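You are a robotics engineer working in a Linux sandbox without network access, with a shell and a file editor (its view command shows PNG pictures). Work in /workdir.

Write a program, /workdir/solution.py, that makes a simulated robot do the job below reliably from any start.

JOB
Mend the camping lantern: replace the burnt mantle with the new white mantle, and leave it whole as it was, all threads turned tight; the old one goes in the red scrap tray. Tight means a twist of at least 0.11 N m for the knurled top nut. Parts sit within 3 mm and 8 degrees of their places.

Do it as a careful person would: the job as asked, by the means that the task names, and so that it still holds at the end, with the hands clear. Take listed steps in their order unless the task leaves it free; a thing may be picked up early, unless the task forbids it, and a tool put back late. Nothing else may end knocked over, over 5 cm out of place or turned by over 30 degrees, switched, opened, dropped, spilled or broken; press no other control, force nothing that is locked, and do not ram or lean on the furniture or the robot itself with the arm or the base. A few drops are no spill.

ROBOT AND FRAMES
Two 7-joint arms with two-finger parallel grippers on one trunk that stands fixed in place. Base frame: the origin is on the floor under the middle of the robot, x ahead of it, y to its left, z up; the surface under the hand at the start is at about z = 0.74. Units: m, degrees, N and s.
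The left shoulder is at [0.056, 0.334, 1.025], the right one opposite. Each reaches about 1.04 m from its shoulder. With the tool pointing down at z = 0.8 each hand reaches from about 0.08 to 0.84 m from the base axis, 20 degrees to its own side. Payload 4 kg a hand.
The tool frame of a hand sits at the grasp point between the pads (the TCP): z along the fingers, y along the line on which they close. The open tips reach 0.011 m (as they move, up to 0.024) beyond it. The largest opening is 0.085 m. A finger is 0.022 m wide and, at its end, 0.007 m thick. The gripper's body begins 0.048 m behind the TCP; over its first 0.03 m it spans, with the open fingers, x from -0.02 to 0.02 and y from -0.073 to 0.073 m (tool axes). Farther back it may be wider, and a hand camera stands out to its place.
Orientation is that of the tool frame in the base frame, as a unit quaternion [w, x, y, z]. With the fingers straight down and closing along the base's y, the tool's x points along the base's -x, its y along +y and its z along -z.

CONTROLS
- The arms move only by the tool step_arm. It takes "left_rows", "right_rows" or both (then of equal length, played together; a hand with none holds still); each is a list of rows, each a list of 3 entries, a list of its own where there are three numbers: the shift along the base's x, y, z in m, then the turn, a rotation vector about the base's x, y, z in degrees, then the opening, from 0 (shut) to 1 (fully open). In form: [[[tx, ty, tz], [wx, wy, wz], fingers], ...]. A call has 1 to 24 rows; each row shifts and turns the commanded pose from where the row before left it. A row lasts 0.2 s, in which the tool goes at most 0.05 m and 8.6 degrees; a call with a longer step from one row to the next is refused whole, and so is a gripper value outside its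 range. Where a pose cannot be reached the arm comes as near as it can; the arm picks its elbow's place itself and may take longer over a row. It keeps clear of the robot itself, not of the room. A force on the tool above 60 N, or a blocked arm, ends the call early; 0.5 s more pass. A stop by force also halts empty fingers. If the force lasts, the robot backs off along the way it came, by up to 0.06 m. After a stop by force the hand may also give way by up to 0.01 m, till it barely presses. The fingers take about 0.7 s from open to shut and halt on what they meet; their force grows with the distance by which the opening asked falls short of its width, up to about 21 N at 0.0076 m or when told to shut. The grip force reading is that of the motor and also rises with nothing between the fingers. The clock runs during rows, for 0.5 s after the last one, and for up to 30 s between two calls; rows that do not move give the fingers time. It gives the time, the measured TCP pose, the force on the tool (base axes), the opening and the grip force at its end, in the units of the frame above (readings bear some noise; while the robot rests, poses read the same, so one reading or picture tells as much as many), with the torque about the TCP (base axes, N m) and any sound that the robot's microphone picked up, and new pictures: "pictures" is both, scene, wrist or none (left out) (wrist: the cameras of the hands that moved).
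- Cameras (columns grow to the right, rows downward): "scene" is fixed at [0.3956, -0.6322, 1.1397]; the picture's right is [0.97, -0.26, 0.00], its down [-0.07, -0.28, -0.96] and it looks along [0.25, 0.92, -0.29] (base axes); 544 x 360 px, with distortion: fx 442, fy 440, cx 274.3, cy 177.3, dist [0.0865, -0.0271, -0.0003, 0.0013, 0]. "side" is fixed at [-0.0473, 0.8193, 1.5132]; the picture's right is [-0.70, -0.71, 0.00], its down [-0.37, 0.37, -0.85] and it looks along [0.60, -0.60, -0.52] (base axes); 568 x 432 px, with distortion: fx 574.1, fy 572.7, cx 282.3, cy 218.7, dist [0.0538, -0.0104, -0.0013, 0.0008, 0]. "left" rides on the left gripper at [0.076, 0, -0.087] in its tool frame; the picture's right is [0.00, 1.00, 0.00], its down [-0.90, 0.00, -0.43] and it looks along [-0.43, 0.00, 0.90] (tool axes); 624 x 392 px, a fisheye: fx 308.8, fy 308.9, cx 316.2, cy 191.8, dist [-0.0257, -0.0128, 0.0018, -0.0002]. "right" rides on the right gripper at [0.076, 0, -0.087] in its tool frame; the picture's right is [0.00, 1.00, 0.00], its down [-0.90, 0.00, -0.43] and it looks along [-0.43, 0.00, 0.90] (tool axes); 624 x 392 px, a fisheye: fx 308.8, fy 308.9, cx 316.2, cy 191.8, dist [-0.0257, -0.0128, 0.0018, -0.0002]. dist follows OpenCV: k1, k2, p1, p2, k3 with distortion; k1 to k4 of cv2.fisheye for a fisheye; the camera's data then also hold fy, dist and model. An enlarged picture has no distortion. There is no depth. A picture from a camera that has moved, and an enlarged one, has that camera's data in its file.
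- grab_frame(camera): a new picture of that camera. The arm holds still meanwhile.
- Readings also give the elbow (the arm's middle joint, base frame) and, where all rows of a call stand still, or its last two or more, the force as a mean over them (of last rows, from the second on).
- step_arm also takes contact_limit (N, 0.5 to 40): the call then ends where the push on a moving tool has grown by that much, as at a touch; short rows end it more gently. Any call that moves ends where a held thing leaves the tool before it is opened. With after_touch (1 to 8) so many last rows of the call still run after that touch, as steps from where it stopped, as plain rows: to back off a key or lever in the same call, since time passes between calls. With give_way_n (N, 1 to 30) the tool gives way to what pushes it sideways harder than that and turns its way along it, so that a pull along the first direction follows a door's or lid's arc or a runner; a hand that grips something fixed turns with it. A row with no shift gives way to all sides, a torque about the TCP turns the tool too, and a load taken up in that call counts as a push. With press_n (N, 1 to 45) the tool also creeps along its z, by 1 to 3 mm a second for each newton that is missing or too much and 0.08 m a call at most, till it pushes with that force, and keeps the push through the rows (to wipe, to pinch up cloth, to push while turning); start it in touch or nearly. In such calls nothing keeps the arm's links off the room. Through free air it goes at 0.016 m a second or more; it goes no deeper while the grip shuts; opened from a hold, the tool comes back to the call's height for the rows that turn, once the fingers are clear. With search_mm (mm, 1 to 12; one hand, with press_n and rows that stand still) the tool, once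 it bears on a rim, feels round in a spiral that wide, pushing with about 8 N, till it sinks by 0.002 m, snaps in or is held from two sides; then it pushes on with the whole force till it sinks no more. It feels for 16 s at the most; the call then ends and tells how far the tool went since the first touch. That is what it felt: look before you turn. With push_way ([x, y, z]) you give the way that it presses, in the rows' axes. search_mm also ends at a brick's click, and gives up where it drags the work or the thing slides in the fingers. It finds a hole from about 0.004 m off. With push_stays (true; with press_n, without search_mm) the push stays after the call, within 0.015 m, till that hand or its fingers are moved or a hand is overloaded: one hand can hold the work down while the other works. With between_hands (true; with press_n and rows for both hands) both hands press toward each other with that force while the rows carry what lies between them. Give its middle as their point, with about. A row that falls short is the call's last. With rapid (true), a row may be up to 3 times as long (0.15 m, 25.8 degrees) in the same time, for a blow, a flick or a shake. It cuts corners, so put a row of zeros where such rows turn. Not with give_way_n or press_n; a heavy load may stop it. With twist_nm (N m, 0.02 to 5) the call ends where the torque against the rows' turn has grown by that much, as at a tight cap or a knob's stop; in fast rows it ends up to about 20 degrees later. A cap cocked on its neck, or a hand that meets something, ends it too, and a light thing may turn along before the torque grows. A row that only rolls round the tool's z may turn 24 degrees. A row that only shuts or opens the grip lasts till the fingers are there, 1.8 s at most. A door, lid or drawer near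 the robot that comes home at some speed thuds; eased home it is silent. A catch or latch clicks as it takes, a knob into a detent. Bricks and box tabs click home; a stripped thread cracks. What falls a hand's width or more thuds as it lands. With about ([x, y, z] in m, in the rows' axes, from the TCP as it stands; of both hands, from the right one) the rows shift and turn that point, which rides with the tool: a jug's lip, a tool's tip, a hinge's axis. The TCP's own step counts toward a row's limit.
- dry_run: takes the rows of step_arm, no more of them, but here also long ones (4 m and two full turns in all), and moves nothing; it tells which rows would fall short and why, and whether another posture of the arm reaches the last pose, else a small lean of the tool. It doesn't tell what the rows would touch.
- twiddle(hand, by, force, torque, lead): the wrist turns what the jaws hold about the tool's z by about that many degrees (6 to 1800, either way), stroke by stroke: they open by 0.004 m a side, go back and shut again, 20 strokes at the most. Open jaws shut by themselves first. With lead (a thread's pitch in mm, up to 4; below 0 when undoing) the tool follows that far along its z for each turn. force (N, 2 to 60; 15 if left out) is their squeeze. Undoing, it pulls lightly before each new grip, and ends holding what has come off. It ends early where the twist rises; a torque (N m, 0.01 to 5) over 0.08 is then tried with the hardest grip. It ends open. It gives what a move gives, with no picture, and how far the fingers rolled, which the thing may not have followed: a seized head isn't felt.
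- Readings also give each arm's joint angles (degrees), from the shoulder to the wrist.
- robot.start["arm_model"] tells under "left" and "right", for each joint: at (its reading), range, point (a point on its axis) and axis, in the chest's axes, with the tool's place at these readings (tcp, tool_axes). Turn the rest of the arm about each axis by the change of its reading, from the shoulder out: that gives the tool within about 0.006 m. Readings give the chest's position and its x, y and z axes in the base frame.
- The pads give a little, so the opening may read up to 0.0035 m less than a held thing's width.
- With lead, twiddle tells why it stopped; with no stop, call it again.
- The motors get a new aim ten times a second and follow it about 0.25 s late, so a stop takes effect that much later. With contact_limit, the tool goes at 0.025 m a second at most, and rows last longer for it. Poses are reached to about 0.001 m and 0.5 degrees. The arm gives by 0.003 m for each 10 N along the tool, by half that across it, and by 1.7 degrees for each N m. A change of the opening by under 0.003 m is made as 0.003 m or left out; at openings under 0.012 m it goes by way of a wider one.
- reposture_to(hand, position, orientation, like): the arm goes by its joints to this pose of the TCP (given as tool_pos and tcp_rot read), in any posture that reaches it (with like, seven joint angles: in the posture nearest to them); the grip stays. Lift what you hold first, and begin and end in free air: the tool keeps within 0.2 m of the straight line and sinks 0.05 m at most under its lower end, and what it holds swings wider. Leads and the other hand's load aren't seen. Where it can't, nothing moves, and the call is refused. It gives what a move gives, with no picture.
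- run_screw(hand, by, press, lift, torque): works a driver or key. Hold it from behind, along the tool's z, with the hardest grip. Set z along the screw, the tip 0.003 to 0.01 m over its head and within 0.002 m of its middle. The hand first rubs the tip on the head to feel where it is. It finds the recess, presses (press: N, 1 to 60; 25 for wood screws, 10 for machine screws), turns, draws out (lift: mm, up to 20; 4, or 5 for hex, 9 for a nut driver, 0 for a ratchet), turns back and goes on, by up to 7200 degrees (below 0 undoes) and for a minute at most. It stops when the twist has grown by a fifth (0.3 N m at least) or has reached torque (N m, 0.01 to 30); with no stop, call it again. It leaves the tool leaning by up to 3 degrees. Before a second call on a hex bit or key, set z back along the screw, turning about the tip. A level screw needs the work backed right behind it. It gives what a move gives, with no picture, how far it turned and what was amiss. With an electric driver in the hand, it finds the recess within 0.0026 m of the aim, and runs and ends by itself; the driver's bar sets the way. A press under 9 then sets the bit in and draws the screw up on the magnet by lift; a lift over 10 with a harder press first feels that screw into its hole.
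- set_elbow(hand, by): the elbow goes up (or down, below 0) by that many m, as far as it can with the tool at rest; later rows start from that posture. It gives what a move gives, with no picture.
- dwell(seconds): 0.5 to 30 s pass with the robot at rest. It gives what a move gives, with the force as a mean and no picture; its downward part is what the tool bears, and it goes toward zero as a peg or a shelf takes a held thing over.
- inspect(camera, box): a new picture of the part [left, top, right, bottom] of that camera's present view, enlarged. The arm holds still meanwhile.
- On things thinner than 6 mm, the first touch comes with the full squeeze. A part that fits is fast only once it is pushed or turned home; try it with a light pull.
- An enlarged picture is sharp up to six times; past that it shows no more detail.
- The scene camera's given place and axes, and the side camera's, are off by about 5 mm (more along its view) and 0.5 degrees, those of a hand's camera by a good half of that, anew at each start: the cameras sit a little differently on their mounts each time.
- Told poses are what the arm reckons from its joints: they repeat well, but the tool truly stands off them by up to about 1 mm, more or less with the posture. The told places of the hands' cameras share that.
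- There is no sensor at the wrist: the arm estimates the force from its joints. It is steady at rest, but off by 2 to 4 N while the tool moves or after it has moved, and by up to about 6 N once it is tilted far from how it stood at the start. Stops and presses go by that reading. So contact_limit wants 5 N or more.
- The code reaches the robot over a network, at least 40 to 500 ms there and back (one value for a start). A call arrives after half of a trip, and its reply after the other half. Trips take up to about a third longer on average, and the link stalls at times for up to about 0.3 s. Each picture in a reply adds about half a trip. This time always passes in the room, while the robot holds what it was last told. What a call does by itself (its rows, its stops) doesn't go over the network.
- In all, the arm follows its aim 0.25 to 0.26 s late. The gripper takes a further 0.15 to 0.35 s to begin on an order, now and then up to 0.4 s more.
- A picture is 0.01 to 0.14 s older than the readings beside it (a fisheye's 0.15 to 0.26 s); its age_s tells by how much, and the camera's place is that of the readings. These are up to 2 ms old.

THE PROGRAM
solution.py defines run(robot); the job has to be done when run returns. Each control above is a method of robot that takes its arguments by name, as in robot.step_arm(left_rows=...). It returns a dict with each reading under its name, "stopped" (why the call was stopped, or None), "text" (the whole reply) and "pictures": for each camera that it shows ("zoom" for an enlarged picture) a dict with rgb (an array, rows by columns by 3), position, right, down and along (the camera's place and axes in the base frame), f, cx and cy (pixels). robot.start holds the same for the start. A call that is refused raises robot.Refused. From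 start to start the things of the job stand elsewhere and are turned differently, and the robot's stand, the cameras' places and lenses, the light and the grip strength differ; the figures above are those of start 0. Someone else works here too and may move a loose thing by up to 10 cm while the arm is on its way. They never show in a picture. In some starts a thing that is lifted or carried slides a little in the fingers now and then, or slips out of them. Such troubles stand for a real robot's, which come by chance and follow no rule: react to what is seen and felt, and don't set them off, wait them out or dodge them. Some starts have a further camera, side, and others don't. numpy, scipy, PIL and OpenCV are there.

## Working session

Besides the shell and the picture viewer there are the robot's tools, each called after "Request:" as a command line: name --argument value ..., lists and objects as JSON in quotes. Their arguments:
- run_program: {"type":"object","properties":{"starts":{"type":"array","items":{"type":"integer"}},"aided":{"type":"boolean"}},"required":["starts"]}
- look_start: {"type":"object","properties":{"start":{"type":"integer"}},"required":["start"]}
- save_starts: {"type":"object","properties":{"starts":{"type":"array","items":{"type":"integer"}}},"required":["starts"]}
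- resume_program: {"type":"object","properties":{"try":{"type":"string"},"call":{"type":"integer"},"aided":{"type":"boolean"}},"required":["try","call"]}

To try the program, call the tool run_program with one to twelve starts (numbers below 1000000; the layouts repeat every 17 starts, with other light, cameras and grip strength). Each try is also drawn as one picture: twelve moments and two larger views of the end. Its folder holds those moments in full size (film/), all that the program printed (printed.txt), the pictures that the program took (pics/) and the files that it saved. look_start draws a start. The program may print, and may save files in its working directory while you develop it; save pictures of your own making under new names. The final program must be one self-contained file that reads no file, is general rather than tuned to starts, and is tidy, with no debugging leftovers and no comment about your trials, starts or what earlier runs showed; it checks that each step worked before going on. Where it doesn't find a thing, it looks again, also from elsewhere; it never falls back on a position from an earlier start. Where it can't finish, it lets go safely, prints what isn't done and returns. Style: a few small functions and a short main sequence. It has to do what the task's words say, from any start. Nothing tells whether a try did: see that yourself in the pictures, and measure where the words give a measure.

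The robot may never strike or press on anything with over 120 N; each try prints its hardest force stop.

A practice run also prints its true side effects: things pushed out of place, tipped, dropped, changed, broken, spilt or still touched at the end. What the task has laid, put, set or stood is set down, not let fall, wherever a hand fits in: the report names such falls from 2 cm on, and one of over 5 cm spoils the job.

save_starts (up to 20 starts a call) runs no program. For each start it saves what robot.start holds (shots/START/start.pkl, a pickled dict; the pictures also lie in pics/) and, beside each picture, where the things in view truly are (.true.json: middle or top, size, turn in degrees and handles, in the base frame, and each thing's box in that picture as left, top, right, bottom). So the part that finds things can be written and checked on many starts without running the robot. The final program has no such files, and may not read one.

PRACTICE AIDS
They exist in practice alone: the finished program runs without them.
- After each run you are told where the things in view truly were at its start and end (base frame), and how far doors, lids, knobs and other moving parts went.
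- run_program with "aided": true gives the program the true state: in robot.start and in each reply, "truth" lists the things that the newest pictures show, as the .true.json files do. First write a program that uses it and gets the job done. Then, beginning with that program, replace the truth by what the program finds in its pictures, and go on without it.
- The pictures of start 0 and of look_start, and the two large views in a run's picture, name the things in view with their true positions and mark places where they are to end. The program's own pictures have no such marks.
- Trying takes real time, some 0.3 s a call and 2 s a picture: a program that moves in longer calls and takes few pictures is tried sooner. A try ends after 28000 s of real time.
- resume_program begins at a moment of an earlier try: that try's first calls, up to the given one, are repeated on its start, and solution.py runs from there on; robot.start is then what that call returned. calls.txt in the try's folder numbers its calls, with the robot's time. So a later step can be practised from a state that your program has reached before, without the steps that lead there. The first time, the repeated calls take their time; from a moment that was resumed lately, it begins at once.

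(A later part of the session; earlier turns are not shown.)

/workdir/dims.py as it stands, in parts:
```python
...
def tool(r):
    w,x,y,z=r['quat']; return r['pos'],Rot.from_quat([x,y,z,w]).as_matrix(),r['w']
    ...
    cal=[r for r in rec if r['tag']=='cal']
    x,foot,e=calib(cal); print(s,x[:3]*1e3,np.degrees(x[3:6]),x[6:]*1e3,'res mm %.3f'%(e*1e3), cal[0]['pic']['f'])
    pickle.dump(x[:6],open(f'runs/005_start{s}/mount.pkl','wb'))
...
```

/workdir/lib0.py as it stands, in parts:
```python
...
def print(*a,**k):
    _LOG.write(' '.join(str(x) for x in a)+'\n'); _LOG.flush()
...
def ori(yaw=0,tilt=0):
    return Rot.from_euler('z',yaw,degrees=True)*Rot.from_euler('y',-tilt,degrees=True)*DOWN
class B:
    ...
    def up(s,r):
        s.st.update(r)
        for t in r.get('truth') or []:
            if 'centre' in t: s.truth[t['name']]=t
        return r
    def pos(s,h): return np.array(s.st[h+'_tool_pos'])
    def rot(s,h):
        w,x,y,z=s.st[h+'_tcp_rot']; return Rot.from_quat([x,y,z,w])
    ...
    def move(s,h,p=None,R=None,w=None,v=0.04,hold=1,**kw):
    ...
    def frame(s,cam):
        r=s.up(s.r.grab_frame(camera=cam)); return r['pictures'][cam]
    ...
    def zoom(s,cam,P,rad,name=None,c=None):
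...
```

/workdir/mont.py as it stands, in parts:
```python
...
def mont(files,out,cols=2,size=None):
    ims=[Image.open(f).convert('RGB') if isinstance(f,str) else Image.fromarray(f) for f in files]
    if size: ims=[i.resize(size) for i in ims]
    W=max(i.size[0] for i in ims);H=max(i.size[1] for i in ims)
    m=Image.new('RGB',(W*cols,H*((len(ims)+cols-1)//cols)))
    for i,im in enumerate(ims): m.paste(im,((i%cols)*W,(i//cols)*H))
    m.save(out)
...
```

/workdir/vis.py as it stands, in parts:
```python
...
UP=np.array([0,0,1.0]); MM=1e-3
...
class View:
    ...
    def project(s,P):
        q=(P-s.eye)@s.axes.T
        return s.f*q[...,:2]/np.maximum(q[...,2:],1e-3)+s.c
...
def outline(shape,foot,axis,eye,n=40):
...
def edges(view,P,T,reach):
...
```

View /workdir/start0/pics/000_scene.png

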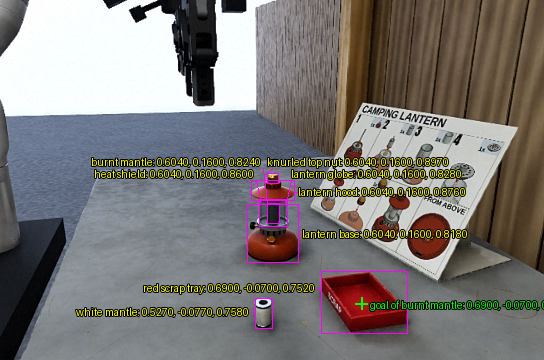

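```bash
cd /workdir && cat mont.py showrec.py && python - <<'E'
import pickle
from mont import mont
rec=pickle.load(open('runs/005_start1/rec.pkl','rb'))
for i,r in enumerate(rec): print(i,r['tag'],r['cam'],r['pos'].round(3),r['w'],r['pic']['rgb'].shape,round(r['pic']['f']))
mont([r['pic']['rgb'] for r in rec if r['cam']!='scene'][:30],'v/a.png',6,300)
E
```

```text
import sys
from PIL import Image
def mont(files,out,cols=2,size=None):
    ims=[Image.open(f).convert('RGB') if isinstance(f,str) else Image.fromarray(f) for f in files]
    if size: ims=[i.resize(size) for i in ims]
    W=max(i.size[0] for i in ims);H=max(i.size[1] for i in ims)
    m=Image.new('RGB',(W*cols,H*((len(ims)+cols-1)//cols)))
    for i,im in enumerate(ims): m.paste(im,((i%cols)*W,(i//cols)*H))
    m.save(out)
if __name__=='__main__':
    mont(sys.argv[3:],sys.argv[1],int(sys.argv[2]))
import pickle,sys
from mont import mont
rec=pickle.load(open(sys.argv[1]+'/rec.pkl','rb'))
cam=sys.argv[2]; tags=sys.argv[4:]
ims=[r['pic']['rgb'] for r in rec if (r['cam']=='scene')==(cam=='scene') and r['tag'] in tags]
mont(ims,'v/a.png',int(sys.argv[3]),size=None if cam=='scene' else (420,420))
0 cal left [0.673 0.126 0.95 ] 0.0605 (624, 624, 3) 967
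1 cal left [0.673 0.126 0.951] 0.0605 (624, 624, 3) 973
2 cal left [0.673 0.126 0.949] 0.0605 (624, 624, 3) 964
3 cal left [0.673 0.126 0.95 ] 0.0605 (624, 624, 3) 975
4 unscrewed scene [0.673 0.126 0.922] 0.0325 (358, 544, 3) 3928
5 nut_lifted scene [0.674 0.126 0.944] 0.0215 (358, 544, 3) 2577
6 nut_held left [0.674 0.125 0.945] 0.0215 (624, 624, 3) 747
7 nut_held2 left [0.58  0.21  0.774] 0.0215 (624, 624, 3) 747
8 nut_table left [0.58  0.209 0.84 ] 0.0395 (624, 624, 3) 1099
9 nut_table scene [0.58  0.209 0.84 ] 0.0395 (358, 544, 3) 4864
10 hood_on left [0.674 0.126 0.95 ] 0.0495 (624, 624, 3) 885
11 hood_on scene [0.674 0.126 0.95 ] 0.0495 (358, 544, 3) 3920
12 hood_gripped left [0.674 0.127 0.903] 0.0295 (624, 624, 3) 666
13 hood_lifted scene [0.674 0.126 0.946] 0.0295 (358, 544, 3) 2577
14 hood_held left [0.674 0.126 0.946] 0.0295 (624, 624, 3) 748
15 hood_held2 left [0.581 0.04  0.786] 0.0295 (624, 624, 3) 747
16 hood_table left [0.581 0.04  0.839] 0.05 (624, 624, 3) 1100
17 hood_table scene [0.581 0.04  0.839] 0.05 (358, 544, 3) 5596
18 shield_on left [0.674 0.126 0.95 ] 0.04 (624, 624, 3) 962
19 shield_on scene [0.674 0.126 0.95 ] 0.04 (358, 544, 3) 3835
20 shield_gripped left [0.674 0.126 0.885] 0.0168 (624, 624, 3) 636
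21 shield_lifted scene [0.674 0.126 0.945] 0.0168 (358, 544, 3) 2577
22 shield_held left [0.674 0.126 0.945] 0.0168 (624, 624, 3) 744
23 shield_held2 left [0.609 0.34  0.782] 0.0165 (624, 624, 3) 748
24 shield_table left [0.61 0.34 0.84] 0.04 (624, 624, 3) 1107
25 shield_table scene [0.61 0.34 0.84] 0.04 (358, 544, 3) 4302
26 globe_on left [0.674 0.125 0.949] 0.0747 (624, 624, 3) 1207
27 globe_on scene [0.674 0.125 0.949] 0.0747 (358, 544, 3) 3935
28 globe_gripped left [0.675 0.126 0.856] 0.0548 (624, 624, 3) 792
29 globe_lifted scene [0.674 0.126 0.962] 0.0548 (358, 544, 3) 2577
30 globe_held left [0.674 0.126 0.962] 0.0548 (624, 624, 3) 748
31 globe_held2 left [0.46  0.001 0.804] 0.0548 (624, 624, 3) 745
32 globe_table left [ 0.46 -0.    0.84] 0.0752 (624, 624, 3) 1099
33 globe_table scene [ 0.46 -0.    0.84] 0.0752 (358, 544, 3) 5795
34 burnt_on left [0.674 0.126 0.949] 0.0452 (624, 624, 3) 1185
35 burnt_on scene [0.674 0.126 0.949] 0.0452 (358, 544, 3) 3935
36 burnt_gripped left [0.675 0.126 0.855] 0.0227 (624, 624, 3) 739
37 burnt_lifted scene [0.674 0.126 0.955] 0.0227 (358, 544, 3) 2577
38 burnt_held left [0.674 0.126 0.954] 0.0227 (624, 624, 3) 747
39 burnt_held2 left [0.471 0.27  0.796] 0.0227 (624, 624, 3) 744
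40 burnt_table left [0.47 0.27 0.84] 0.0452 (624, 624, 3) 1100
41 burnt_table scene [0.47 0.27 0.84] 0.0452 (358, 544, 3) 4400
42 bare left [0.674 0.126 0.949] 0.0452 (624, 624, 3) 878
43 bare_tip left [0.674 0.126 0.949] 0.0452 (624, 624, 3) 2328
44 bare scene [0.674 0.126 0.949] 0.0452 (358, 544, 3) 3935
45 bare2 scene [0.674 0.126 0.949] 0.0452 (358, 544, 3) 1750
46 white_table left [0.46  0.133 0.84 ] 0.0452 (624, 624, 3) 1373
47 white_held left [0.46  0.133 0.851] 0.0227 (624, 624, 3) 979Traceback (most recent call last):
  File "<stdin>", line 5, in <module>
  File "/workdir/mont.py", line 5, in mont
    if size: ims=[i.resize(size) for i in ims]
                  ~~~~~~~~^^^^^^
    size = tuple(size)
TypeError: 'int' object is not iterable
```

```bash
cd /workdir && python - <<'E'
import pickle
from mont import mont
rec=pickle.load(open('runs/005_start1/rec.pkl','rb'))
mont([r['pic']['rgb'] for r in rec if r['cam']!='scene' and r['tag'][-1]!='2'][2:26],'v/a.png',6,(320,320))
E
```

```text
(no output)
```

View /workdir/v/a.png

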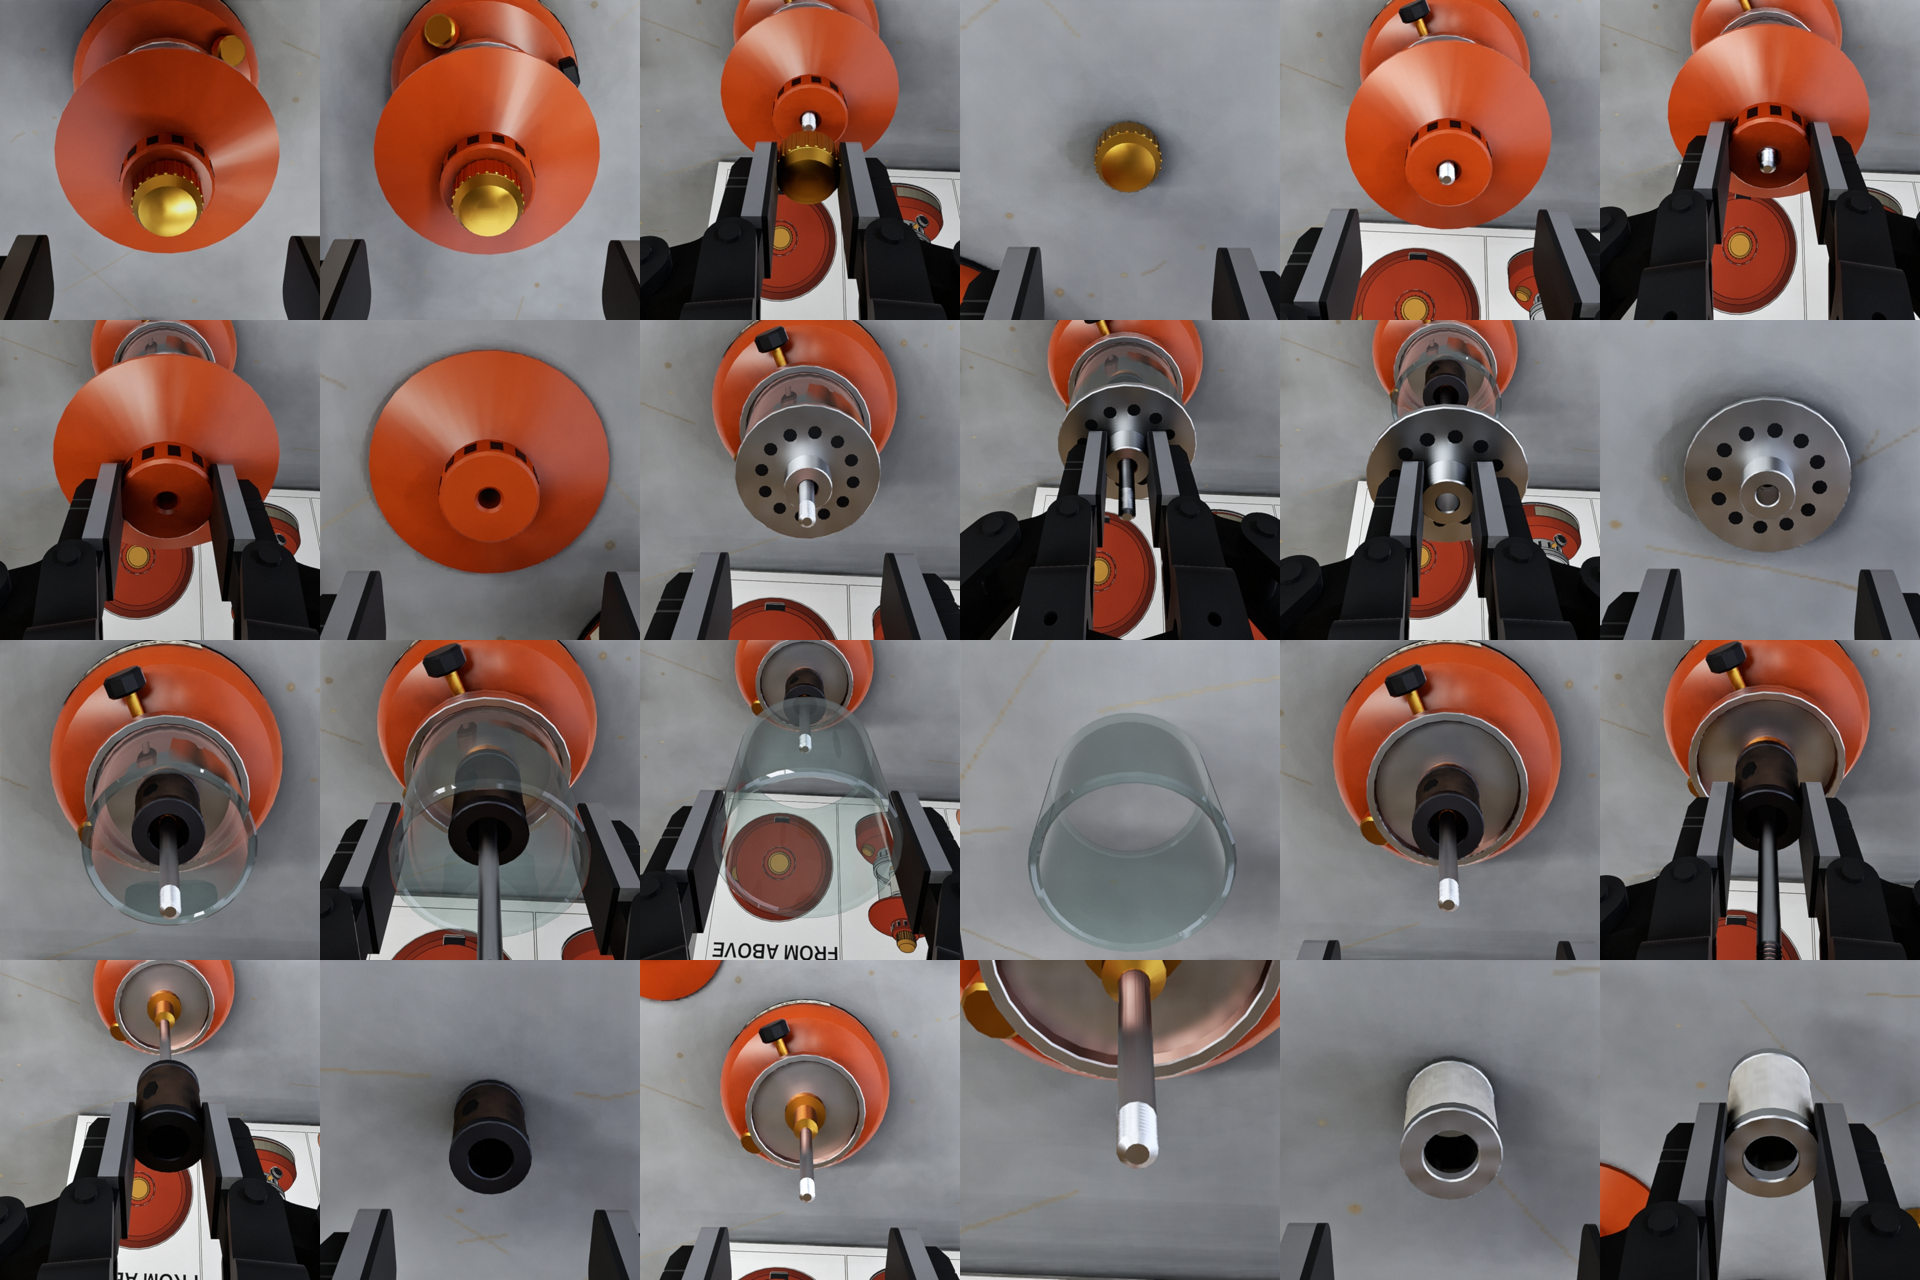

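```bash
cd /workdir && cat > e2.py <<'E'
import pickle
def run(robot):
    b=B(robot); rec=[]
    def T(n): return [t for k,t in b.truth.items() if n in k][0]
    def C(n): return np.array(T(n)['centre'])
    L=C('base')[:2]; h='left' if L[1]>0 else 'right'; o='right' if h=='left' else 'left'; sg=1 if h=='left' else -1
    def keep(tag,pic,cam=None):
        rec.append(dict(tag=tag,cam=cam or h,pic=pic,pos=b.pos(h),quat=b.st[h+'_tcp_rot'],w=b.st[h+'_grip_width'],truth=dict(b.truth),j=b.st[h+'_joint angles']))
    def box(bx): return b.up(robot.inspect(camera=h,box=bx))['pictures']['zoom']
    b.move(o,[0.33,-sg*0.36,1.1])
    for p in ([0.5,0.08*sg,1.10],[0.5,0.3*sg,1.08]):
        b.move(h,p,ori(0,0)); keep('full',b.frame(h))
        for bx in ([60,20,260,280],[212,20,412,280],[364,20,564,280]): keep('tile',box(bx))
    keep('whole',box([0,0,624,392]))
    sh=np.array([0.056,0.334*sg]); u=(L-sh)/np.linalg.norm(L-sh)
    def view(tag,p,R):
        b.move(h,p,R,w=0.06)
        keep(tag,b.zoom(h,[*L,0.83],0.075)); print(tag,b.pos(h)-p,(b.rot(h)*R.inv()).as_rotvec(degrees=True),b.st[h+'_joint angles'])
    view('high',np.array([*(L-0.05*u),1.02]),ori(0,0))
    view('lean',np.array([*L,0.96]),ori(0,20))
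    view('side',np.array([L[0]-0.02,L[1]+0.08,0.95]),ori(0,0))
    view('side',np.array([L[0]-0.04,L[1]-0.08,0.95]),ori(0,0))
    for yaw in (0,60,120,180,240):
        view('yaw',np.array([*L,0.932]),ori(yaw,0))
    view('high',np.array([*(L-0.05*u),1.02]),ori(180,0))
    view('high',np.array([*(L-0.05*u),1.02]),ori(90,0))
    keep('hand',b.zoom('scene',b.pos(h)+[0,0,0.12],0.2),'scene')
    view('yaw',np.array([*L,0.932]),ori(0,0))
    keep('hand',b.zoom('scene',b.pos(h)+[0,0,0.12],0.2),'scene')
    rng=np.random.default_rng(0)
    for i in range(4):
        p=np.array([*(L-0.03*u),0.95])+rng.uniform(-0.02,0.02,3)*[1,1,0.5]; R=ori(0,0); out=[]
        for k in range(4):
            b.move(h,p,R); out.append('%s %s'%(((b.pos(h)-p)*1e3).round(1),(b.rot(h)*R.inv()).as_rotvec(degrees=True).round(2)))
        print('settle',' | '.join(out))
    pickle.dump(rec,open('rec.pkl','wb'))
E
cat lib0.py e2.py > solution.py
```

```text
(no output)
```

Request:
run_program --starts '[0,2,3,8,10,13,15,16]' --aided true

```text
start 0: the program ran to its end; ended at 62 s after 66 calls; force stops 0; side effects: none; picture: runs/010_start0/film.png
truly, at the start (base frame, m): lantern base middle [0.604, 0.16, 0.818], turned -125.0 degrees; white mantle middle [0.527, -0.077, 0.758], turned 105.0 degrees; lantern globe middle [0.604, 0.16, 0.828], turned -125.0 degrees; heat shield middle [0.604, 0.16, 0.86], turned -125.0 degrees; lantern hood middle [0.604, 0.16, 0.876], turned -125.0 degrees; knurled top nut middle [0.604, 0.16, 0.897], turned -125.0 degrees; burnt mantle middle [0.604, 0.16, 0.824], turned -125.0 degrees; red scrap tray top [0.69, -0.07, 0.744], turned -90.0 degrees; red scrap tray middle [0.69, -0.07, 0.752], turned -90.0 degrees
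truly, at the end (base frame, m): lantern base middle [0.604, 0.16, 0.818], turned -125.0 degrees; white mantle middle [0.527, -0.077, 0.758], turned 105.0 degrees; lantern globe middle [0.604, 0.16, 0.828], turned -125.0 degrees; heat shield middle [0.604, 0.16, 0.86], turned -125.0 degrees; lantern hood middle [0.604, 0.16, 0.876], turned -125.0 degrees; knurled top nut middle [0.604, 0.16, 0.897], turned -125.0 degrees; burnt mantle middle [0.604, 0.16, 0.824], turned -125.0 degrees; red scrap tray top [0.69, -0.07, 0.744], turned -90.0 degrees; lantern leaflet middle [0.9, 0.19, 0.873], turned -77.0 degrees; red scrap tray middle [0.69, -0.07, 0.752], turned -90.0 degrees

start 2: the program ran to its end; ended at 52 s after 66 calls; force stops 0; side effects: none; picture: runs/010_start2/film.png
truly, at the start (base frame, m): lantern base middle [0.615, 0.065, 0.818], turned -103.0 degrees; white mantle middle [0.729, 0.08, 0.758], turned 66.0 degrees; lantern globe middle [0.615, 0.065, 0.828], turned -103.0 degrees; heat shield middle [0.615, 0.065, 0.86], turned -103.0 degrees; lantern hood middle [0.615, 0.065, 0.876], turned -103.0 degrees; knurled top nut middle [0.615, 0.065, 0.897], turned -103.0 degrees; burnt mantle middle [0.615, 0.065, 0.824], turned -103.0 degrees; red scrap tray top [0.775, -0.061, 0.744], turned -106.0 degrees
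truly, at the end (base frame, m): lantern base middle [0.615, 0.065, 0.818], turned -103.0 degrees; white mantle middle [0.729, 0.08, 0.758], turned 66.0 degrees; lantern globe middle [0.615, 0.065, 0.828], turned -103.0 degrees; heat shield middle [0.615, 0.065, 0.86], turned -103.0 degrees; lantern hood middle [0.615, 0.065, 0.876], turned -103.0 degrees; knurled top nut middle [0.615, 0.065, 0.897], turned -103.0 degrees; burnt mantle middle [0.615, 0.065, 0.824], turned -103.0 degrees; red scrap tray top [0.775, -0.061, 0.744], turned -106.0 degrees; red scrap tray middle [0.775, -0.061, 0.752], turned -106.0 degrees; lantern leaflet middle [0.991, 0.138, 0.873], turned -84.0 degrees

start 3: the program ran to its end; ended at 70 s after 66 calls; force stops 0; side effects: none; picture: runs/010_start3/film.png
truly, at the start (base frame, m): lantern base middle [0.599, 0.161, 0.818], turned -161.0 degrees; white mantle middle [0.71, 0.03, 0.758], turned -35.0 degrees; lantern globe middle [0.599, 0.161, 0.828], turned -161.0 degrees; heat shield middle [0.599, 0.161, 0.86], turned -161.0 degrees; lantern hood middle [0.599, 0.161, 0.876], turned -161.0 degrees; knurled top nut middle [0.599, 0.161, 0.897], turned -161.0 degrees; burnt mantle middle [0.599, 0.161, 0.824], turned -161.0 degrees; red scrap tray top [0.69, -0.12, 0.744], turned -90.0 degrees
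truly, at the end (base frame, m): lantern base middle [0.599, 0.161, 0.818], turned -161.0 degrees; white mantle middle [0.71, 0.03, 0.758], turned -35.0 degrees; lantern globe middle [0.599, 0.161, 0.828], turned -161.0 degrees; heat shield middle [0.599, 0.161, 0.86], turned -161.0 degrees; lantern hood middle [0.599, 0.161, 0.876], turned -161.0 degrees; knurled top nut middle [0.599, 0.161, 0.897], turned -161.0 degrees; burnt mantle middle [0.599, 0.161, 0.824], turned -161.0 degrees; red scrap tray top [0.69, -0.12, 0.744], turned -90.0 degrees; lantern leaflet middle [0.893, 0.205, 0.873], turned -90.0 degrees; red scrap tray middle [0.69, -0.12, 0.752], turned -90.0 degrees

start 8: the program ran to its end; ended at 60 s after 66 calls; force stops 0; side effects: none; picture: runs/010_start8/film.png
truly, at the start (base frame, m): lantern base middle [0.605, -0.112, 0.818], turned -82.0 degrees; white mantle middle [0.565, -0.218, 0.758], turned -66.0 degrees; lantern globe middle [0.605, -0.112, 0.828], turned -82.0 degrees; heat shield middle [0.605, -0.112, 0.86], turned -82.0 degrees; lantern hood middle [0.605, -0.112, 0.876], turned -82.0 degrees; knurled top nut middle [0.605, -0.112, 0.897], turned -82.0 degrees; burnt mantle middle [0.605, -0.112, 0.824], turned -82.0 degrees; red scrap tray top [0.74, -0.22, 0.744], turned -90.0 degrees
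truly, at the end (base frame, m): lantern base middle [0.605, -0.112, 0.818], turned -82.0 degrees; white mantle middle [0.565, -0.218, 0.758], turned -66.0 degrees; lantern globe middle [0.605, -0.112, 0.828], turned -82.0 degrees; heat shield middle [0.605, -0.112, 0.86], turned -82.0 degrees; lantern hood middle [0.605, -0.112, 0.876], turned -82.0 degrees; knurled top nut middle [0.605, -0.112, 0.897], turned -82.0 degrees; burnt mantle middle [0.605, -0.112, 0.824], turned -82.0 degrees; red scrap tray top [0.74, -0.22, 0.744], turned -90.0 degrees; red scrap tray middle [0.74, -0.22, 0.752], turned -90.0 degrees; lantern leaflet middle [0.939, 0.11, 0.873], turned -106.0 degrees

start 10: the program ran to its end; ended at 90 s after 66 calls; force stops 0; side effects: none; picture: runs/010_start10/film.png
truly, at the start (base frame, m): lantern base middle [0.675, 0.174, 0.818], turned -106.0 degrees; white mantle middle [0.504, -0.062, 0.758], turned -25.0 degrees; lantern globe middle [0.675, 0.174, 0.828], turned -106.0 degrees; heat shield middle [0.675, 0.174, 0.86], turned -106.0 degrees; lantern hood middle [0.675, 0.174, 0.876], turned -106.0 degrees; knurled top nut middle [0.675, 0.174, 0.897], turned -106.0 degrees; burnt mantle middle [0.675, 0.174, 0.824], turned -106.0 degrees; red scrap tray top [0.645, 0.004, 0.744], turned 3.0 degrees
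truly, at the end (base frame, m): lantern base middle [0.675, 0.174, 0.818], turned -106.0 degrees; white mantle middle [0.504, -0.062, 0.758], turned -25.0 degrees; lantern globe middle [0.675, 0.174, 0.828], turned -106.0 degrees; heat shield middle [0.675, 0.174, 0.86], turned -106.0 degrees; lantern hood middle [0.675, 0.174, 0.876], turned -106.0 degrees; knurled top nut middle [0.675, 0.174, 0.897], turned -106.0 degrees; burnt mantle middle [0.675, 0.174, 0.824], turned -106.0 degrees; red scrap tray top [0.645, 0.004, 0.744], turned 3.0 degrees; red scrap tray middle [0.645, 0.004, 0.752], turned 3.0 degrees; lantern leaflet middle [0.895, 0.025, 0.873], turned -98.0 degrees

start 13: the program ran to its end; ended at 65 s after 66 calls; force stops 0; side effects: none; picture: runs/010_start13/film.png
truly, at the start (base frame, m): lantern base middle [0.736, 0.213, 0.818], turned -88.0 degrees; white mantle middle [0.656, 0.317, 0.758], turned -113.0 degrees; lantern globe middle [0.736, 0.213, 0.828], turned -88.0 degrees; heat shield middle [0.736, 0.213, 0.86], turned -88.0 degrees; lantern hood middle [0.736, 0.213, 0.876], turned -88.0 degrees; knurled top nut middle [0.736, 0.213, 0.897], turned -88.0 degrees; burnt mantle middle [0.736, 0.213, 0.824], turned -88.0 degrees; red scrap tray top [0.69, -0.07, 0.744], turned -90.0 degrees; red scrap tray middle [0.69, -0.07, 0.752], turned -90.0 degrees
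truly, at the end (base frame, m): lantern base middle [0.736, 0.213, 0.818], turned -88.0 degrees; white mantle middle [0.656, 0.317, 0.758], turned -113.0 degrees; lantern globe middle [0.736, 0.213, 0.828], turned -88.0 degrees; heat shield middle [0.736, 0.213, 0.86], turned -88.0 degrees; lantern hood middle [0.736, 0.213, 0.876], turned -88.0 degrees; knurled top nut middle [0.736, 0.213, 0.897], turned -88.0 degrees; burnt mantle middle [0.736, 0.213, 0.824], turned -88.0 degrees; red scrap tray top [0.69, -0.07, 0.744], turned -90.0 degrees; lantern leaflet middle [0.924, 0.219, 0.873], turned -96.0 degrees; red scrap tray middle [0.69, -0.07, 0.752], turned -90.0 degrees

start 15: the program ran to its end; ended at 56 s after 66 calls; force stops 0; side effects: none; picture: runs/010_start15/film.png
truly, at the start (base frame, m): lantern base middle [0.582, 0.06, 0.818], turned -21.0 degrees; white mantle middle [0.751, 0.039, 0.758], turned -27.0 degrees; lantern globe middle [0.582, 0.06, 0.828], turned -21.0 degrees; heat shield middle [0.582, 0.06, 0.86], turned -21.0 degrees; lantern hood middle [0.582, 0.06, 0.876], turned -21.0 degrees; knurled top nut middle [0.582, 0.06, 0.897], turned -21.0 degrees; burnt mantle middle [0.582, 0.06, 0.824], turned -21.0 degrees; red scrap tray top [0.639, -0.151, 0.744], turned 117.0 degrees; red scrap tray middle [0.639, -0.151, 0.752], turned 117.0 degrees
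truly, at the end (base frame, m): lantern base middle [0.582, 0.06, 0.818], turned -21.0 degrees; white mantle middle [0.751, 0.039, 0.758], turned -27.0 degrees; lantern globe middle [0.582, 0.06, 0.828], turned -21.0 degrees; heat shield middle [0.582, 0.06, 0.86], turned -21.0 degrees; lantern hood middle [0.582, 0.06, 0.876], turned -21.0 degrees; knurled top nut middle [0.582, 0.06, 0.897], turned -21.0 degrees; burnt mantle middle [0.582, 0.06, 0.824], turned -21.0 degrees; red scrap tray top [0.639, -0.151, 0.744], turned 117.0 degrees; red scrap tray middle [0.639, -0.151, 0.752], turned 117.0 degrees; lantern leaflet middle [0.927, 0.115, 0.873], turned -100.0 degrees

start 16: the program ran to its end; ended at 62 s after 66 calls; force stops 0; side effects: none; picture: runs/010_start16/film.png
truly, at the start (base frame, m): lantern base middle [0.62, 0.26, 0.818], turned -104.0 degrees; white mantle middle [0.606, 0.113, 0.758], turned -28.0 degrees; lantern globe middle [0.62, 0.26, 0.828], turned -104.0 degrees; heat shield middle [0.62, 0.26, 0.86], turned -104.0 degrees; lantern hood middle [0.62, 0.26, 0.876], turned -104.0 degrees; knurled top nut middle [0.62, 0.26, 0.897], turned -104.0 degrees; burnt mantle middle [0.62, 0.26, 0.824], turned -104.0 degrees; red scrap tray top [0.661, -0.089, 0.744], turned -166.0 degrees
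truly, at the end (base frame, m): lantern base middle [0.62, 0.26, 0.818], turned -104.0 degrees; white mantle middle [0.606, 0.113, 0.758], turned -28.0 degrees; lantern globe middle [0.62, 0.26, 0.828], turned -104.0 degrees; heat shield middle [0.62, 0.26, 0.86], turned -104.0 degrees; lantern hood middle [0.62, 0.26, 0.876], turned -104.0 degrees; knurled top nut middle [0.62, 0.26, 0.897], turned -104.0 degrees; burnt mantle middle [0.62, 0.26, 0.824], turned -104.0 degrees; red scrap tray top [0.661, -0.089, 0.744], turned -166.0 degrees; lantern leaflet middle [0.846, 0.306, 0.873], turned -95.0 degrees; red scrap tray middle [0.661, -0.089, 0.752], turned -166.0 degrees
```

```bash
cd /workdir && cat runs/010_start0/log.txt; grep settle runs/010_start13/log.txt runs/010_start8/log.txt; grep -v settle runs/010_start13/log.txt; python - <<'E'
import pickle
from mont import mont
ims=[]
for s in (0,16):
    rec=pickle.load(open(f'runs/010_start{s}/rec.pkl','rb'))
    ims+=[r['pic']['rgb'] for r in rec if r['cam']=='scene']
    print([ (r['pos'],r['pic']['position'],r['pic']['f']) for r in rec if r['cam']=='scene'])
mont(ims,'v/a.png',2)
E
```

```text
high [ 0.0004 -0.0002  0.0007] [-0.2292  0.2292  0.1146] [-11.4, 42.1, -60.2, 69.0, 35.4, 87.4, 137.1]
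lean [ 0.0001 -0.0005 -0.0002] [0.2058 0.1898 0.1527] [-11.4, 38.9, -55.6, 89.2, 51.5, 58.3, 121.8]
side [-0.0008  0.0006 -0.0004] [-0.4584 -0.2292 -0.1146] [-19.4, 46.8, -58.7, 75.6, 39.2, 78.2, 141.9]
side [ 0.0008 -0.0001  0.0003] [0.2292 0.3438 0.    ] [1.8, 50.0, -56.1, 66.8, 39.9, 82.3, 127.9]
yaw [0.     0.0007 0.0002] [ 0.     -0.3438  0.    ] [-7.2, 51.3, -55.6, 67.8, 41.1, 79.9, 136.3]
yaw [ 0.0002 -0.0006  0.0007] [-0.2138  0.1412  0.0015] [-3.0, 47.5, -43.4, 67.4, 31.1, 76.4, 82.2]
yaw [ 0.0002  0.0004 -0.0006] [0.2713 0.2405 0.0978] [3.4, 44.0, -28.5, 67.5, 20.3, 73.5, 29.0]
yaw [-0.0004 -0.0005  0.0001] [ 0.3438 -0.2292  0.    ] [9.6, 41.5, -15.4, 68.5, 11.1, 71.3, -24.9]
yaw [-0.0001  0.001  -0.0001] [-0.1832 -0.3704 -0.2544] [16.8, 40.1, -0.5, 69.4, 0.2, 70.0, -77.0]
high [0.0005 0.0001 0.0002] [-0.     -0.      0.2292] [9.0, 31.2, -14.5, 70.2, 7.6, 79.6, -23.1]
high [0.0005 0.0004 0.    ] [ 0.2431 -0.081  -0.1621] [-2.1, 34.7, -36.3, 69.8, 20.1, 81.7, 58.1]
yaw [-0.0002 -0.0004  0.0001] [ 0.1146  0.3438 -0.2292] [-6.3, 51.1, -53.8, 67.0, 39.5, 80.1, 137.5]
settle [-0.3  0.1  0.6] [-0.11 -0.23  0.34] | [-0.1  0.  -0.3] [-0.11 -0.11 -0.23] | [ 0.   0.1 -0.1] [0.   0.11 0.23] | [ 0.   0.1 -0. ] [ 0.    0.11 -0.34]
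settle [ 0.1 -0.3 -0.1] [0.   0.11 0.23] | [ 0.1 -0.4 -0.1] [0.   0.23 0.23] | [ 0.6  0.6 -0.1] [-0.11 -0.34 -0.34] | [-0.8 -0.  -0.1] [0.   0.23 0.23]
settle [0.2 0.1 0.6] [ 0.23 -0.46 -0.11] | [ 0.2  0.2 -0.5] [-0.11  0.34 -0.11] | [ 0.3 -0.5  0.9] [ 0.11 -0.23 -0.11] | [-1.  -0.2 -0.7] [ 0.11 -0.11  0.  ]
settle [ 0.5  0.4 -0.1] [-0.34  0.34  0.46] | [ 0.3 -0.4 -0.2] [ 0.23  0.23 -0.11] | [ 0.1 -0.3  0.6] [ 0.11 -0.34 -0.11] | [-0.5  0.1 -0.5] [ 0.11 -0.34 -0.11]
runs/010_start13/log.txt:settle [0.2 0.2 0.6] [ 0.23 -0.23  0.11] | [-0.7 -0.8 -0.9] [ 0.    0.34 -0.34] | [-0.   0.6  0.6] [-0.11 -0.34  0.11] | [ 1.   0.1 -0. ] [0.   0.34 0.11]
runs/010_start13/log.txt:settle [-0.4  0.3  0.4] [-0.11 -0.34  0.11] | [-0.2 -0.2 -0.1] [ 0.34  0.   -0.34] | [-0.2 -0.5 -0.2] [-0.46  0.11  0.11] | [ 0.8  0.2 -0.1] [0.46 0.   0.11]
runs/010_start13/log.txt:settle [-0.2 -0.6 -0.3] [-0.11 -0.11 -0.11] | [-0.8  0.6 -0.3] [-0.11 -0.23 -0.11] | [-0.1 -0.   0.9] [0.11 0.46 0.  ] | [ 0.3 -0.1 -0.3] [-0.11 -0.23 -0.11]
runs/010_start13/log.txt:settle [-0.5  0.4 -0.2] [-0.11  0.    0.46] | [ 0.8 -0.3 -0.4] [-0.11  0.   -0.11] | [-0.5  0.   0.8] [ 0.34  0.34 -0.11] | [ 0.4 -0.3 -0.5] [-0.11  0.   -0.11]
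runs/010_start8/log.txt:settle [-0.1 -0.4  0.4] [-0.23  0.23  0.  ] | [-0.1 -0.5  0.4] [-0.23  0.23 -0.23] | [-0.6  0.9 -0.2] [ 0.34 -0.23  0.34] | [ 0.9 -0.4 -0.2] [-0.23 -0.34 -0.34]
runs/010_start8/log.txt:settle [-0.8  0.2 -0.6] [0.11 0.23 0.34] | [ 0.7 -0.6  0.6] [ 0.11  0.23 -0.34] | [-0.7 -0.2 -0.5] [-0.11 -0.11  0.11] | [0.5 0.  0.6] [-0.11 -0.11  0.11]
runs/010_start8/log.txt:settle [ 0.3 -0.2 -0.2] [0.23 0.11 0.  ] | [-0.4  0.7  0.2] [-0.23  0.    0.  ] | [ 0.  -0.4  0.3] [-0.11 -0.11 -0.11] | [-0.2  0.5 -0.7] [ 0.34  0.11 -0.11]
runs/010_start8/log.txt:settle [ 0.  -0.5  0.3] [-0.11  0.   -0.11] | [-0.3  0.6 -0.5] [-0.11 -0.11  0.46] | [ 1.1 -0.3  0.5] [-0.11 -0.11 -0.11] | [-1.   0.1  0. ] [ 0.46  0.11 -0.11]
high [ 0.0001 -0.0005 -0.0005] [-0.1146 -0.1146 -0.2292] [-2.2, 56.9, -54.9, 32.0, 44.4, 101.9, 156.1]
lean [ 0.0004 -0.0005  0.0011] [ 0.0134 -0.0359  0.584 ] [-11.8, 53.2, -57.8, 62.8, 56.1, 68.4, 138.8]
side [-0.0001  0.0007 -0.0009] [ 0.      0.1146 -0.4584] [-10.0, 62.4, -56.9, 35.7, 48.1, 95.4, 161.0]
side [-0.0003 -0.0002  0.0011] [0.     0.     0.2292] [5.9, 63.4, -55.6, 31.3, 48.1, 96.9, 148.2]
yaw [-0.0002  0.0009 -0.0009] [0.     0.     0.2292] [1.8, 67.3, -53.7, 23.0, 48.6, 98.1, 159.5]
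yaw [ 0.0003 -0.0006  0.0004] [ 0.1985  0.1146 -0.5102] [2.7, 67.2, -50.5, 21.8, 46.1, 98.4, 101.0]
yaw [ 0.0001 -0.0002  0.    ] [ 0.2558 -0.0154  0.2544] [3.2, 66.0, -43.1, 22.4, 39.2, 97.1, 41.3]
yaw [0.     0.     0.0001] [ 0.1146 -0.     -0.2292] [3.5, 65.5, -39.5, 22.8, 35.7, 96.4, -17.6]
yaw [-0.0001 -0.0006 -0.0003] [ 0.0153 -0.2557  0.1006] [4.4, 64.1, -31.5, 24.1, 28.3, 94.7, -76.8]
high [0.0003 0.001  0.0004] [-0.     -0.2292  0.1146] [-0.4, 54.4, -42.1, 32.4, 33.7, 99.5, -21.1]
high [ 0.0003 -0.0005  0.0004] [ 0.3242 -0.3242  0.    ] [-1.8, 56.2, -52.6, 32.3, 42.8, 101.4, 66.2]
yaw [ 0.0005  0.0001 -0.0008] [0.     0.2292 0.1146] [2.0, 68.4, -58.0, 21.6, 52.9, 99.5, 159.5]
[(array([0.5568, 0.1755, 1.02  ]), array([ 0.3956, -0.6322,  1.1397]), 1059.8), (array([0.6038, 0.1596, 0.9321]), array([ 0.3956, -0.6322,  1.1397]), 789.9)]
[(array([0.5714, 0.2652, 1.0211]), array([0.0134, 1.1694, 1.2708]), 962.7), (array([0.6196, 0.2613, 0.9314]), array([0.0134, 1.1694, 1.2708]), 996.6)]
```

View /workdir/v/a.png

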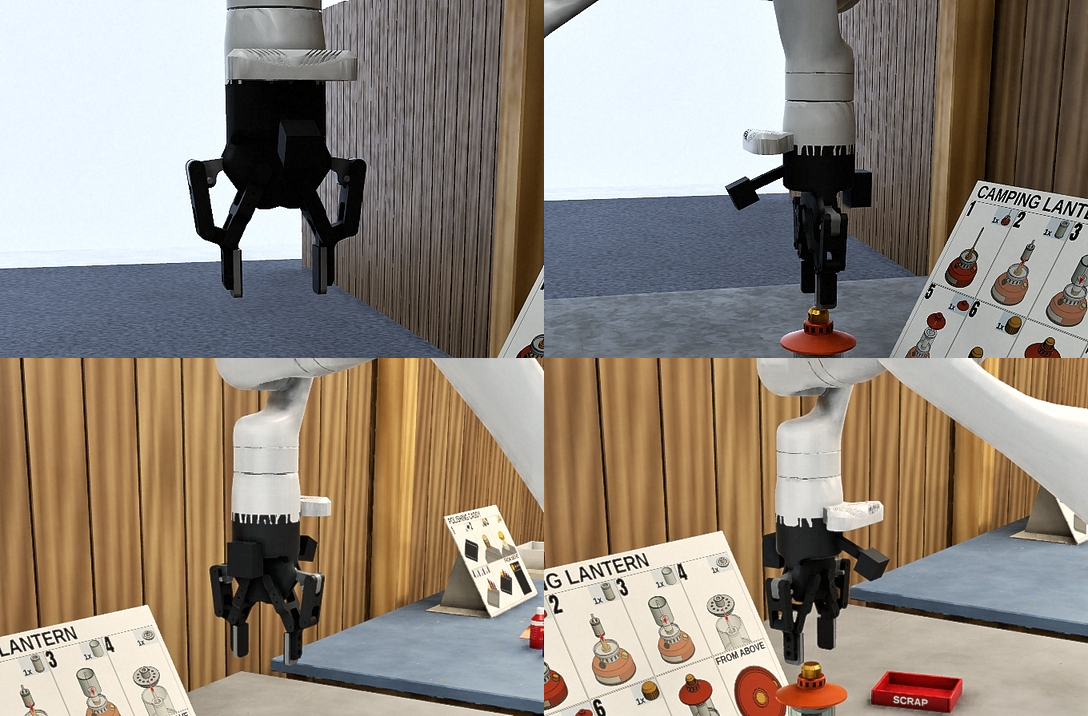

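```bash
cd /workdir && cat > cal2.py <<'E'
import pickle,sys
from vis import *
from dims import tool,C
from mont import mont
np.set_printoptions(precision=2,suppress=True,linewidth=160)
sh=dict(rims=[(42.1,1,1)])
def calib(recs,sh=sh):
    foot0=C(recs[0],'hood'); foot0[2]=0.864; x=np.zeros(8)
    sig=np.array([3e-3]*3+[0.006]*3+[1,1])
    for reach in (6e-3,3e-3,1.5e-3,1e-3):
        obs=[]
        for r in recs:
            v=View(r['pic'],x[:6],tool(r)); obs.append(edges(v,*outline(sh,foot0+[*x[6:],0],UP,v.eye,80),reach))
        def res(x):
            out=[x/sig]
            for r,(uv,n,w) in zip(recs,obs):
                v=View(r['pic'],x[:6]); P,_=outline(sh,foot0+[*x[6:],0],UP,v.eye,80)
                out.append(((v.project(P)-uv)*n).sum(1)*w/(reach/3))
            return np.concatenate(out)
        f=least_squares(res,x,loss='cauchy',x_scale=1e-3); x=f.x
    return x,foot0+[*x[6:],0],np.median(abs(f.fun[8:]))*reach/3
def one(v,sh,foot,free=2):
    x=np.zeros(3)
    for reach in (2e-3,1e-3,0.6e-3):
        uv,n,w=edges(v,*outline(sh,foot+x,UP,v.eye,80),reach)
        def res(d):
            P,_=outline(sh,foot+np.r_[d,np.zeros(3-free)],UP,v.eye,80); return ((v.project(P)-uv)*n).sum(1)*w/(reach/4)
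        f=least_squares(res,x[:free],loss='cauchy',x_scale=1e-3); x[:free]=f.x
    return x,np.median(abs(f.fun))*reach/4
if __name__=='__main__':
  for s in (0,2,3,8,10,13,15,16):
    rec=pickle.load(open(f'runs/010_start{s}/rec.pkl','rb'))
    cal=[r for r in rec if r['tag'] in('high','lean','side','yaw')]
    x,foot,e=calib(cal); print(s,x[:3]*1e3,np.degrees(x[3:6]),x[6:]*1e3,'res mm %.3f'%(e*1e3))
    pickle.dump((x[:6],foot),open(f'runs/010_start{s}/mount.pkl','wb'))
    if s in(0,13):
      for r in cal:
        v=View(r['pic'],x[:6],tool(r)); d,e=one(v,sh,foot,3); d2,_=one(v,sh,foot,2); pos,R,_=tool(r)
        print('   ',r['tag'],d*1e3,d2[:2]*1e3,'%.3f'%(e*1e3),(r['pic']['position']-pos)@R*1e3,np.linalg.det(v.axes).round(5))
  print({k:v for k,v in cal[0]['pic'].items() if k!='rgb'}); np.set_printoptions(precision=7);print(cal[0]['pic']['right'],cal[0]['pic']['position'])
E
python cal2.py
```

```text
0 [ 0.99 -3.3  -0.88] [0.02 0.   0.09] [ 1.37 -0.39] res mm 0.116
    high [ 0.25 -0.13 -0.54] [-0.06 -0.05] 0.051 [ 76.05  -0.69 -86.29] 0.99994
    lean [ 0.89  0.15 -0.04] [0.86 0.16] 0.042 [ 76.44   0.27 -86.1 ] 1.00004
    side [ 0.42 -0.12  0.1 ] [ 0.46 -0.18] 0.035 [ 75.55  -0.54 -86.8 ] 0.99988
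    side [-0.62 -0.05 -0.07] [-0.66 -0.07] 0.107 [ 75.82   0.05 -86.65] 1.00001
    yaw [-0.04  0.01  0.07] [0.01 0.  ] 0.070 [ 76.08  -0.7  -86.86] 0.99996
    yaw [ 0.06  0.18 -0.45] [-0.07 -0.14] 0.046 [ 76.42  -0.69 -86.16] 0.99996
    yaw [ 0.02  0.18 -0.18] [0.1  0.09] 0.053 [ 77.09  -0.21 -86.68] 1.00003
    yaw [-0.24  0.1  -0.16] [-0.16  0.09] 0.031 [ 77.05  -0.02 -86.39] 1.00008
    yaw [0.18 0.35 0.28] [0.03 0.12] 0.115 [ 76.36   0.67 -86.16] 0.99993
    high [-0.14 -0.3  -0.49] [-0.07 -0.26] 0.038 [ 76.8    0.61 -86.4 ] 0.99993
    high [ 0.18 -0.02 -0.15] [ 0.14 -0.07] 0.076 [ 76.83  -0.34 -86.73] 1.00006
    yaw [ 0.07 -0.04 -0.06] [ 0.03 -0.03] 0.065 [ 76.02  -0.73 -86.55] 1.00005
2 [-1.52 -1.71  4.41] [-0.32  0.1  -0.13] [ 0.46 -0.09] res mm 0.148
3 [ 0.61  1.31 -3.02] [-0.12 -0.1  -0.02] [1.26 1.39] res mm 0.095
8 [ 1.49 -0.38 -2.83] [0.26 0.25 0.16] [ 0.61 -1.39] res mm 0.161
10 [ 1.72 -0.52  5.96] [ 0.19  0.01 -0.15] [ 0.5  -0.77] res mm 0.117
13 [ 0.92 -0.92 -0.22] [ 0.1   0.16 -0.2 ] [-0.17  0.21] res mm 0.141
    high [ 0.13 -0.23 -0.47] [-0.15 -0.19] 0.065 [ 76.33   0.62 -86.95] 1.00012
    lean [ 0.23  0.28 -0.54] [-0.16  0.32] 0.090 [ 76.25   1.25 -86.56] 1.00007
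    side [ 0.82 -0.29  0.3 ] [ 0.93 -0.47] 0.020 [ 76.08   0.59 -86.75] 1.00006
    side [-0.07  0.58 -0.62] [-1.28 -0.2 ] 0.041 [ 75.9   0.9 -86.3] 0.99994
    yaw [0.07 0.05 0.22] [0.17 0.05] 0.069 [ 76.1   0.6 -87.3] 1.00012
    yaw [ 0.14 -0.02 -0.21] [ 0.07 -0.15] 0.044 [ 75.8    0.22 -86.85] 1.00006
    yaw [ 0.15  0.25 -0.04] [0.16 0.22] 0.059 [ 75.54  -0.88 -87.08] 1.00006
    yaw [-0.13 -0.02 -0.14] [-0.06 -0.02] 0.036 [ 76.6   -0.88 -86.9 ] 0.99989
    yaw [0.24 0.13 0.65] [-0.12 -0.39] 0.107 [ 77.24  -0.13 -87.61] 0.99993
    high [-0.13 -0.08 -0.78] [-0.05 -0.03] 0.034 [ 76.75  -0.65 -85.99] 0.99998
    high [ 0.02  0.17 -0.4 ] [-0.11  0.  ] 0.056 [ 75.31  -0.29 -86.93] 0.99998
    yaw [ 0.02 -0.15  0.27] [ 0.14 -0.14] 0.065 [ 76.35   0.55 -87.2 ] 1.00003
15 [ 1.17 -0.24  6.37] [ 0.06 -0.06 -0.22] [-0.18 -0.77] res mm 0.168
16 [2.49 2.37 2.68] [-0.01  0.07  0.17] [ 0.64 -1.3 ] res mm 0.124
{'position': array([0.49, 0.27, 1.11]), 'right': array([-0.,  1.,  0.]), 'down': array([ 0.9 , -0.  ,  0.43]), 'along': array([ 0.43,  0.  , -0.9 ]), 'f': 1196.8, 'cx': 344.7, 'cy': 340.9, 'age_s': 0.2}
[-0.0012  1.      0.0047] [0.4945 0.2655 1.106 ]
```

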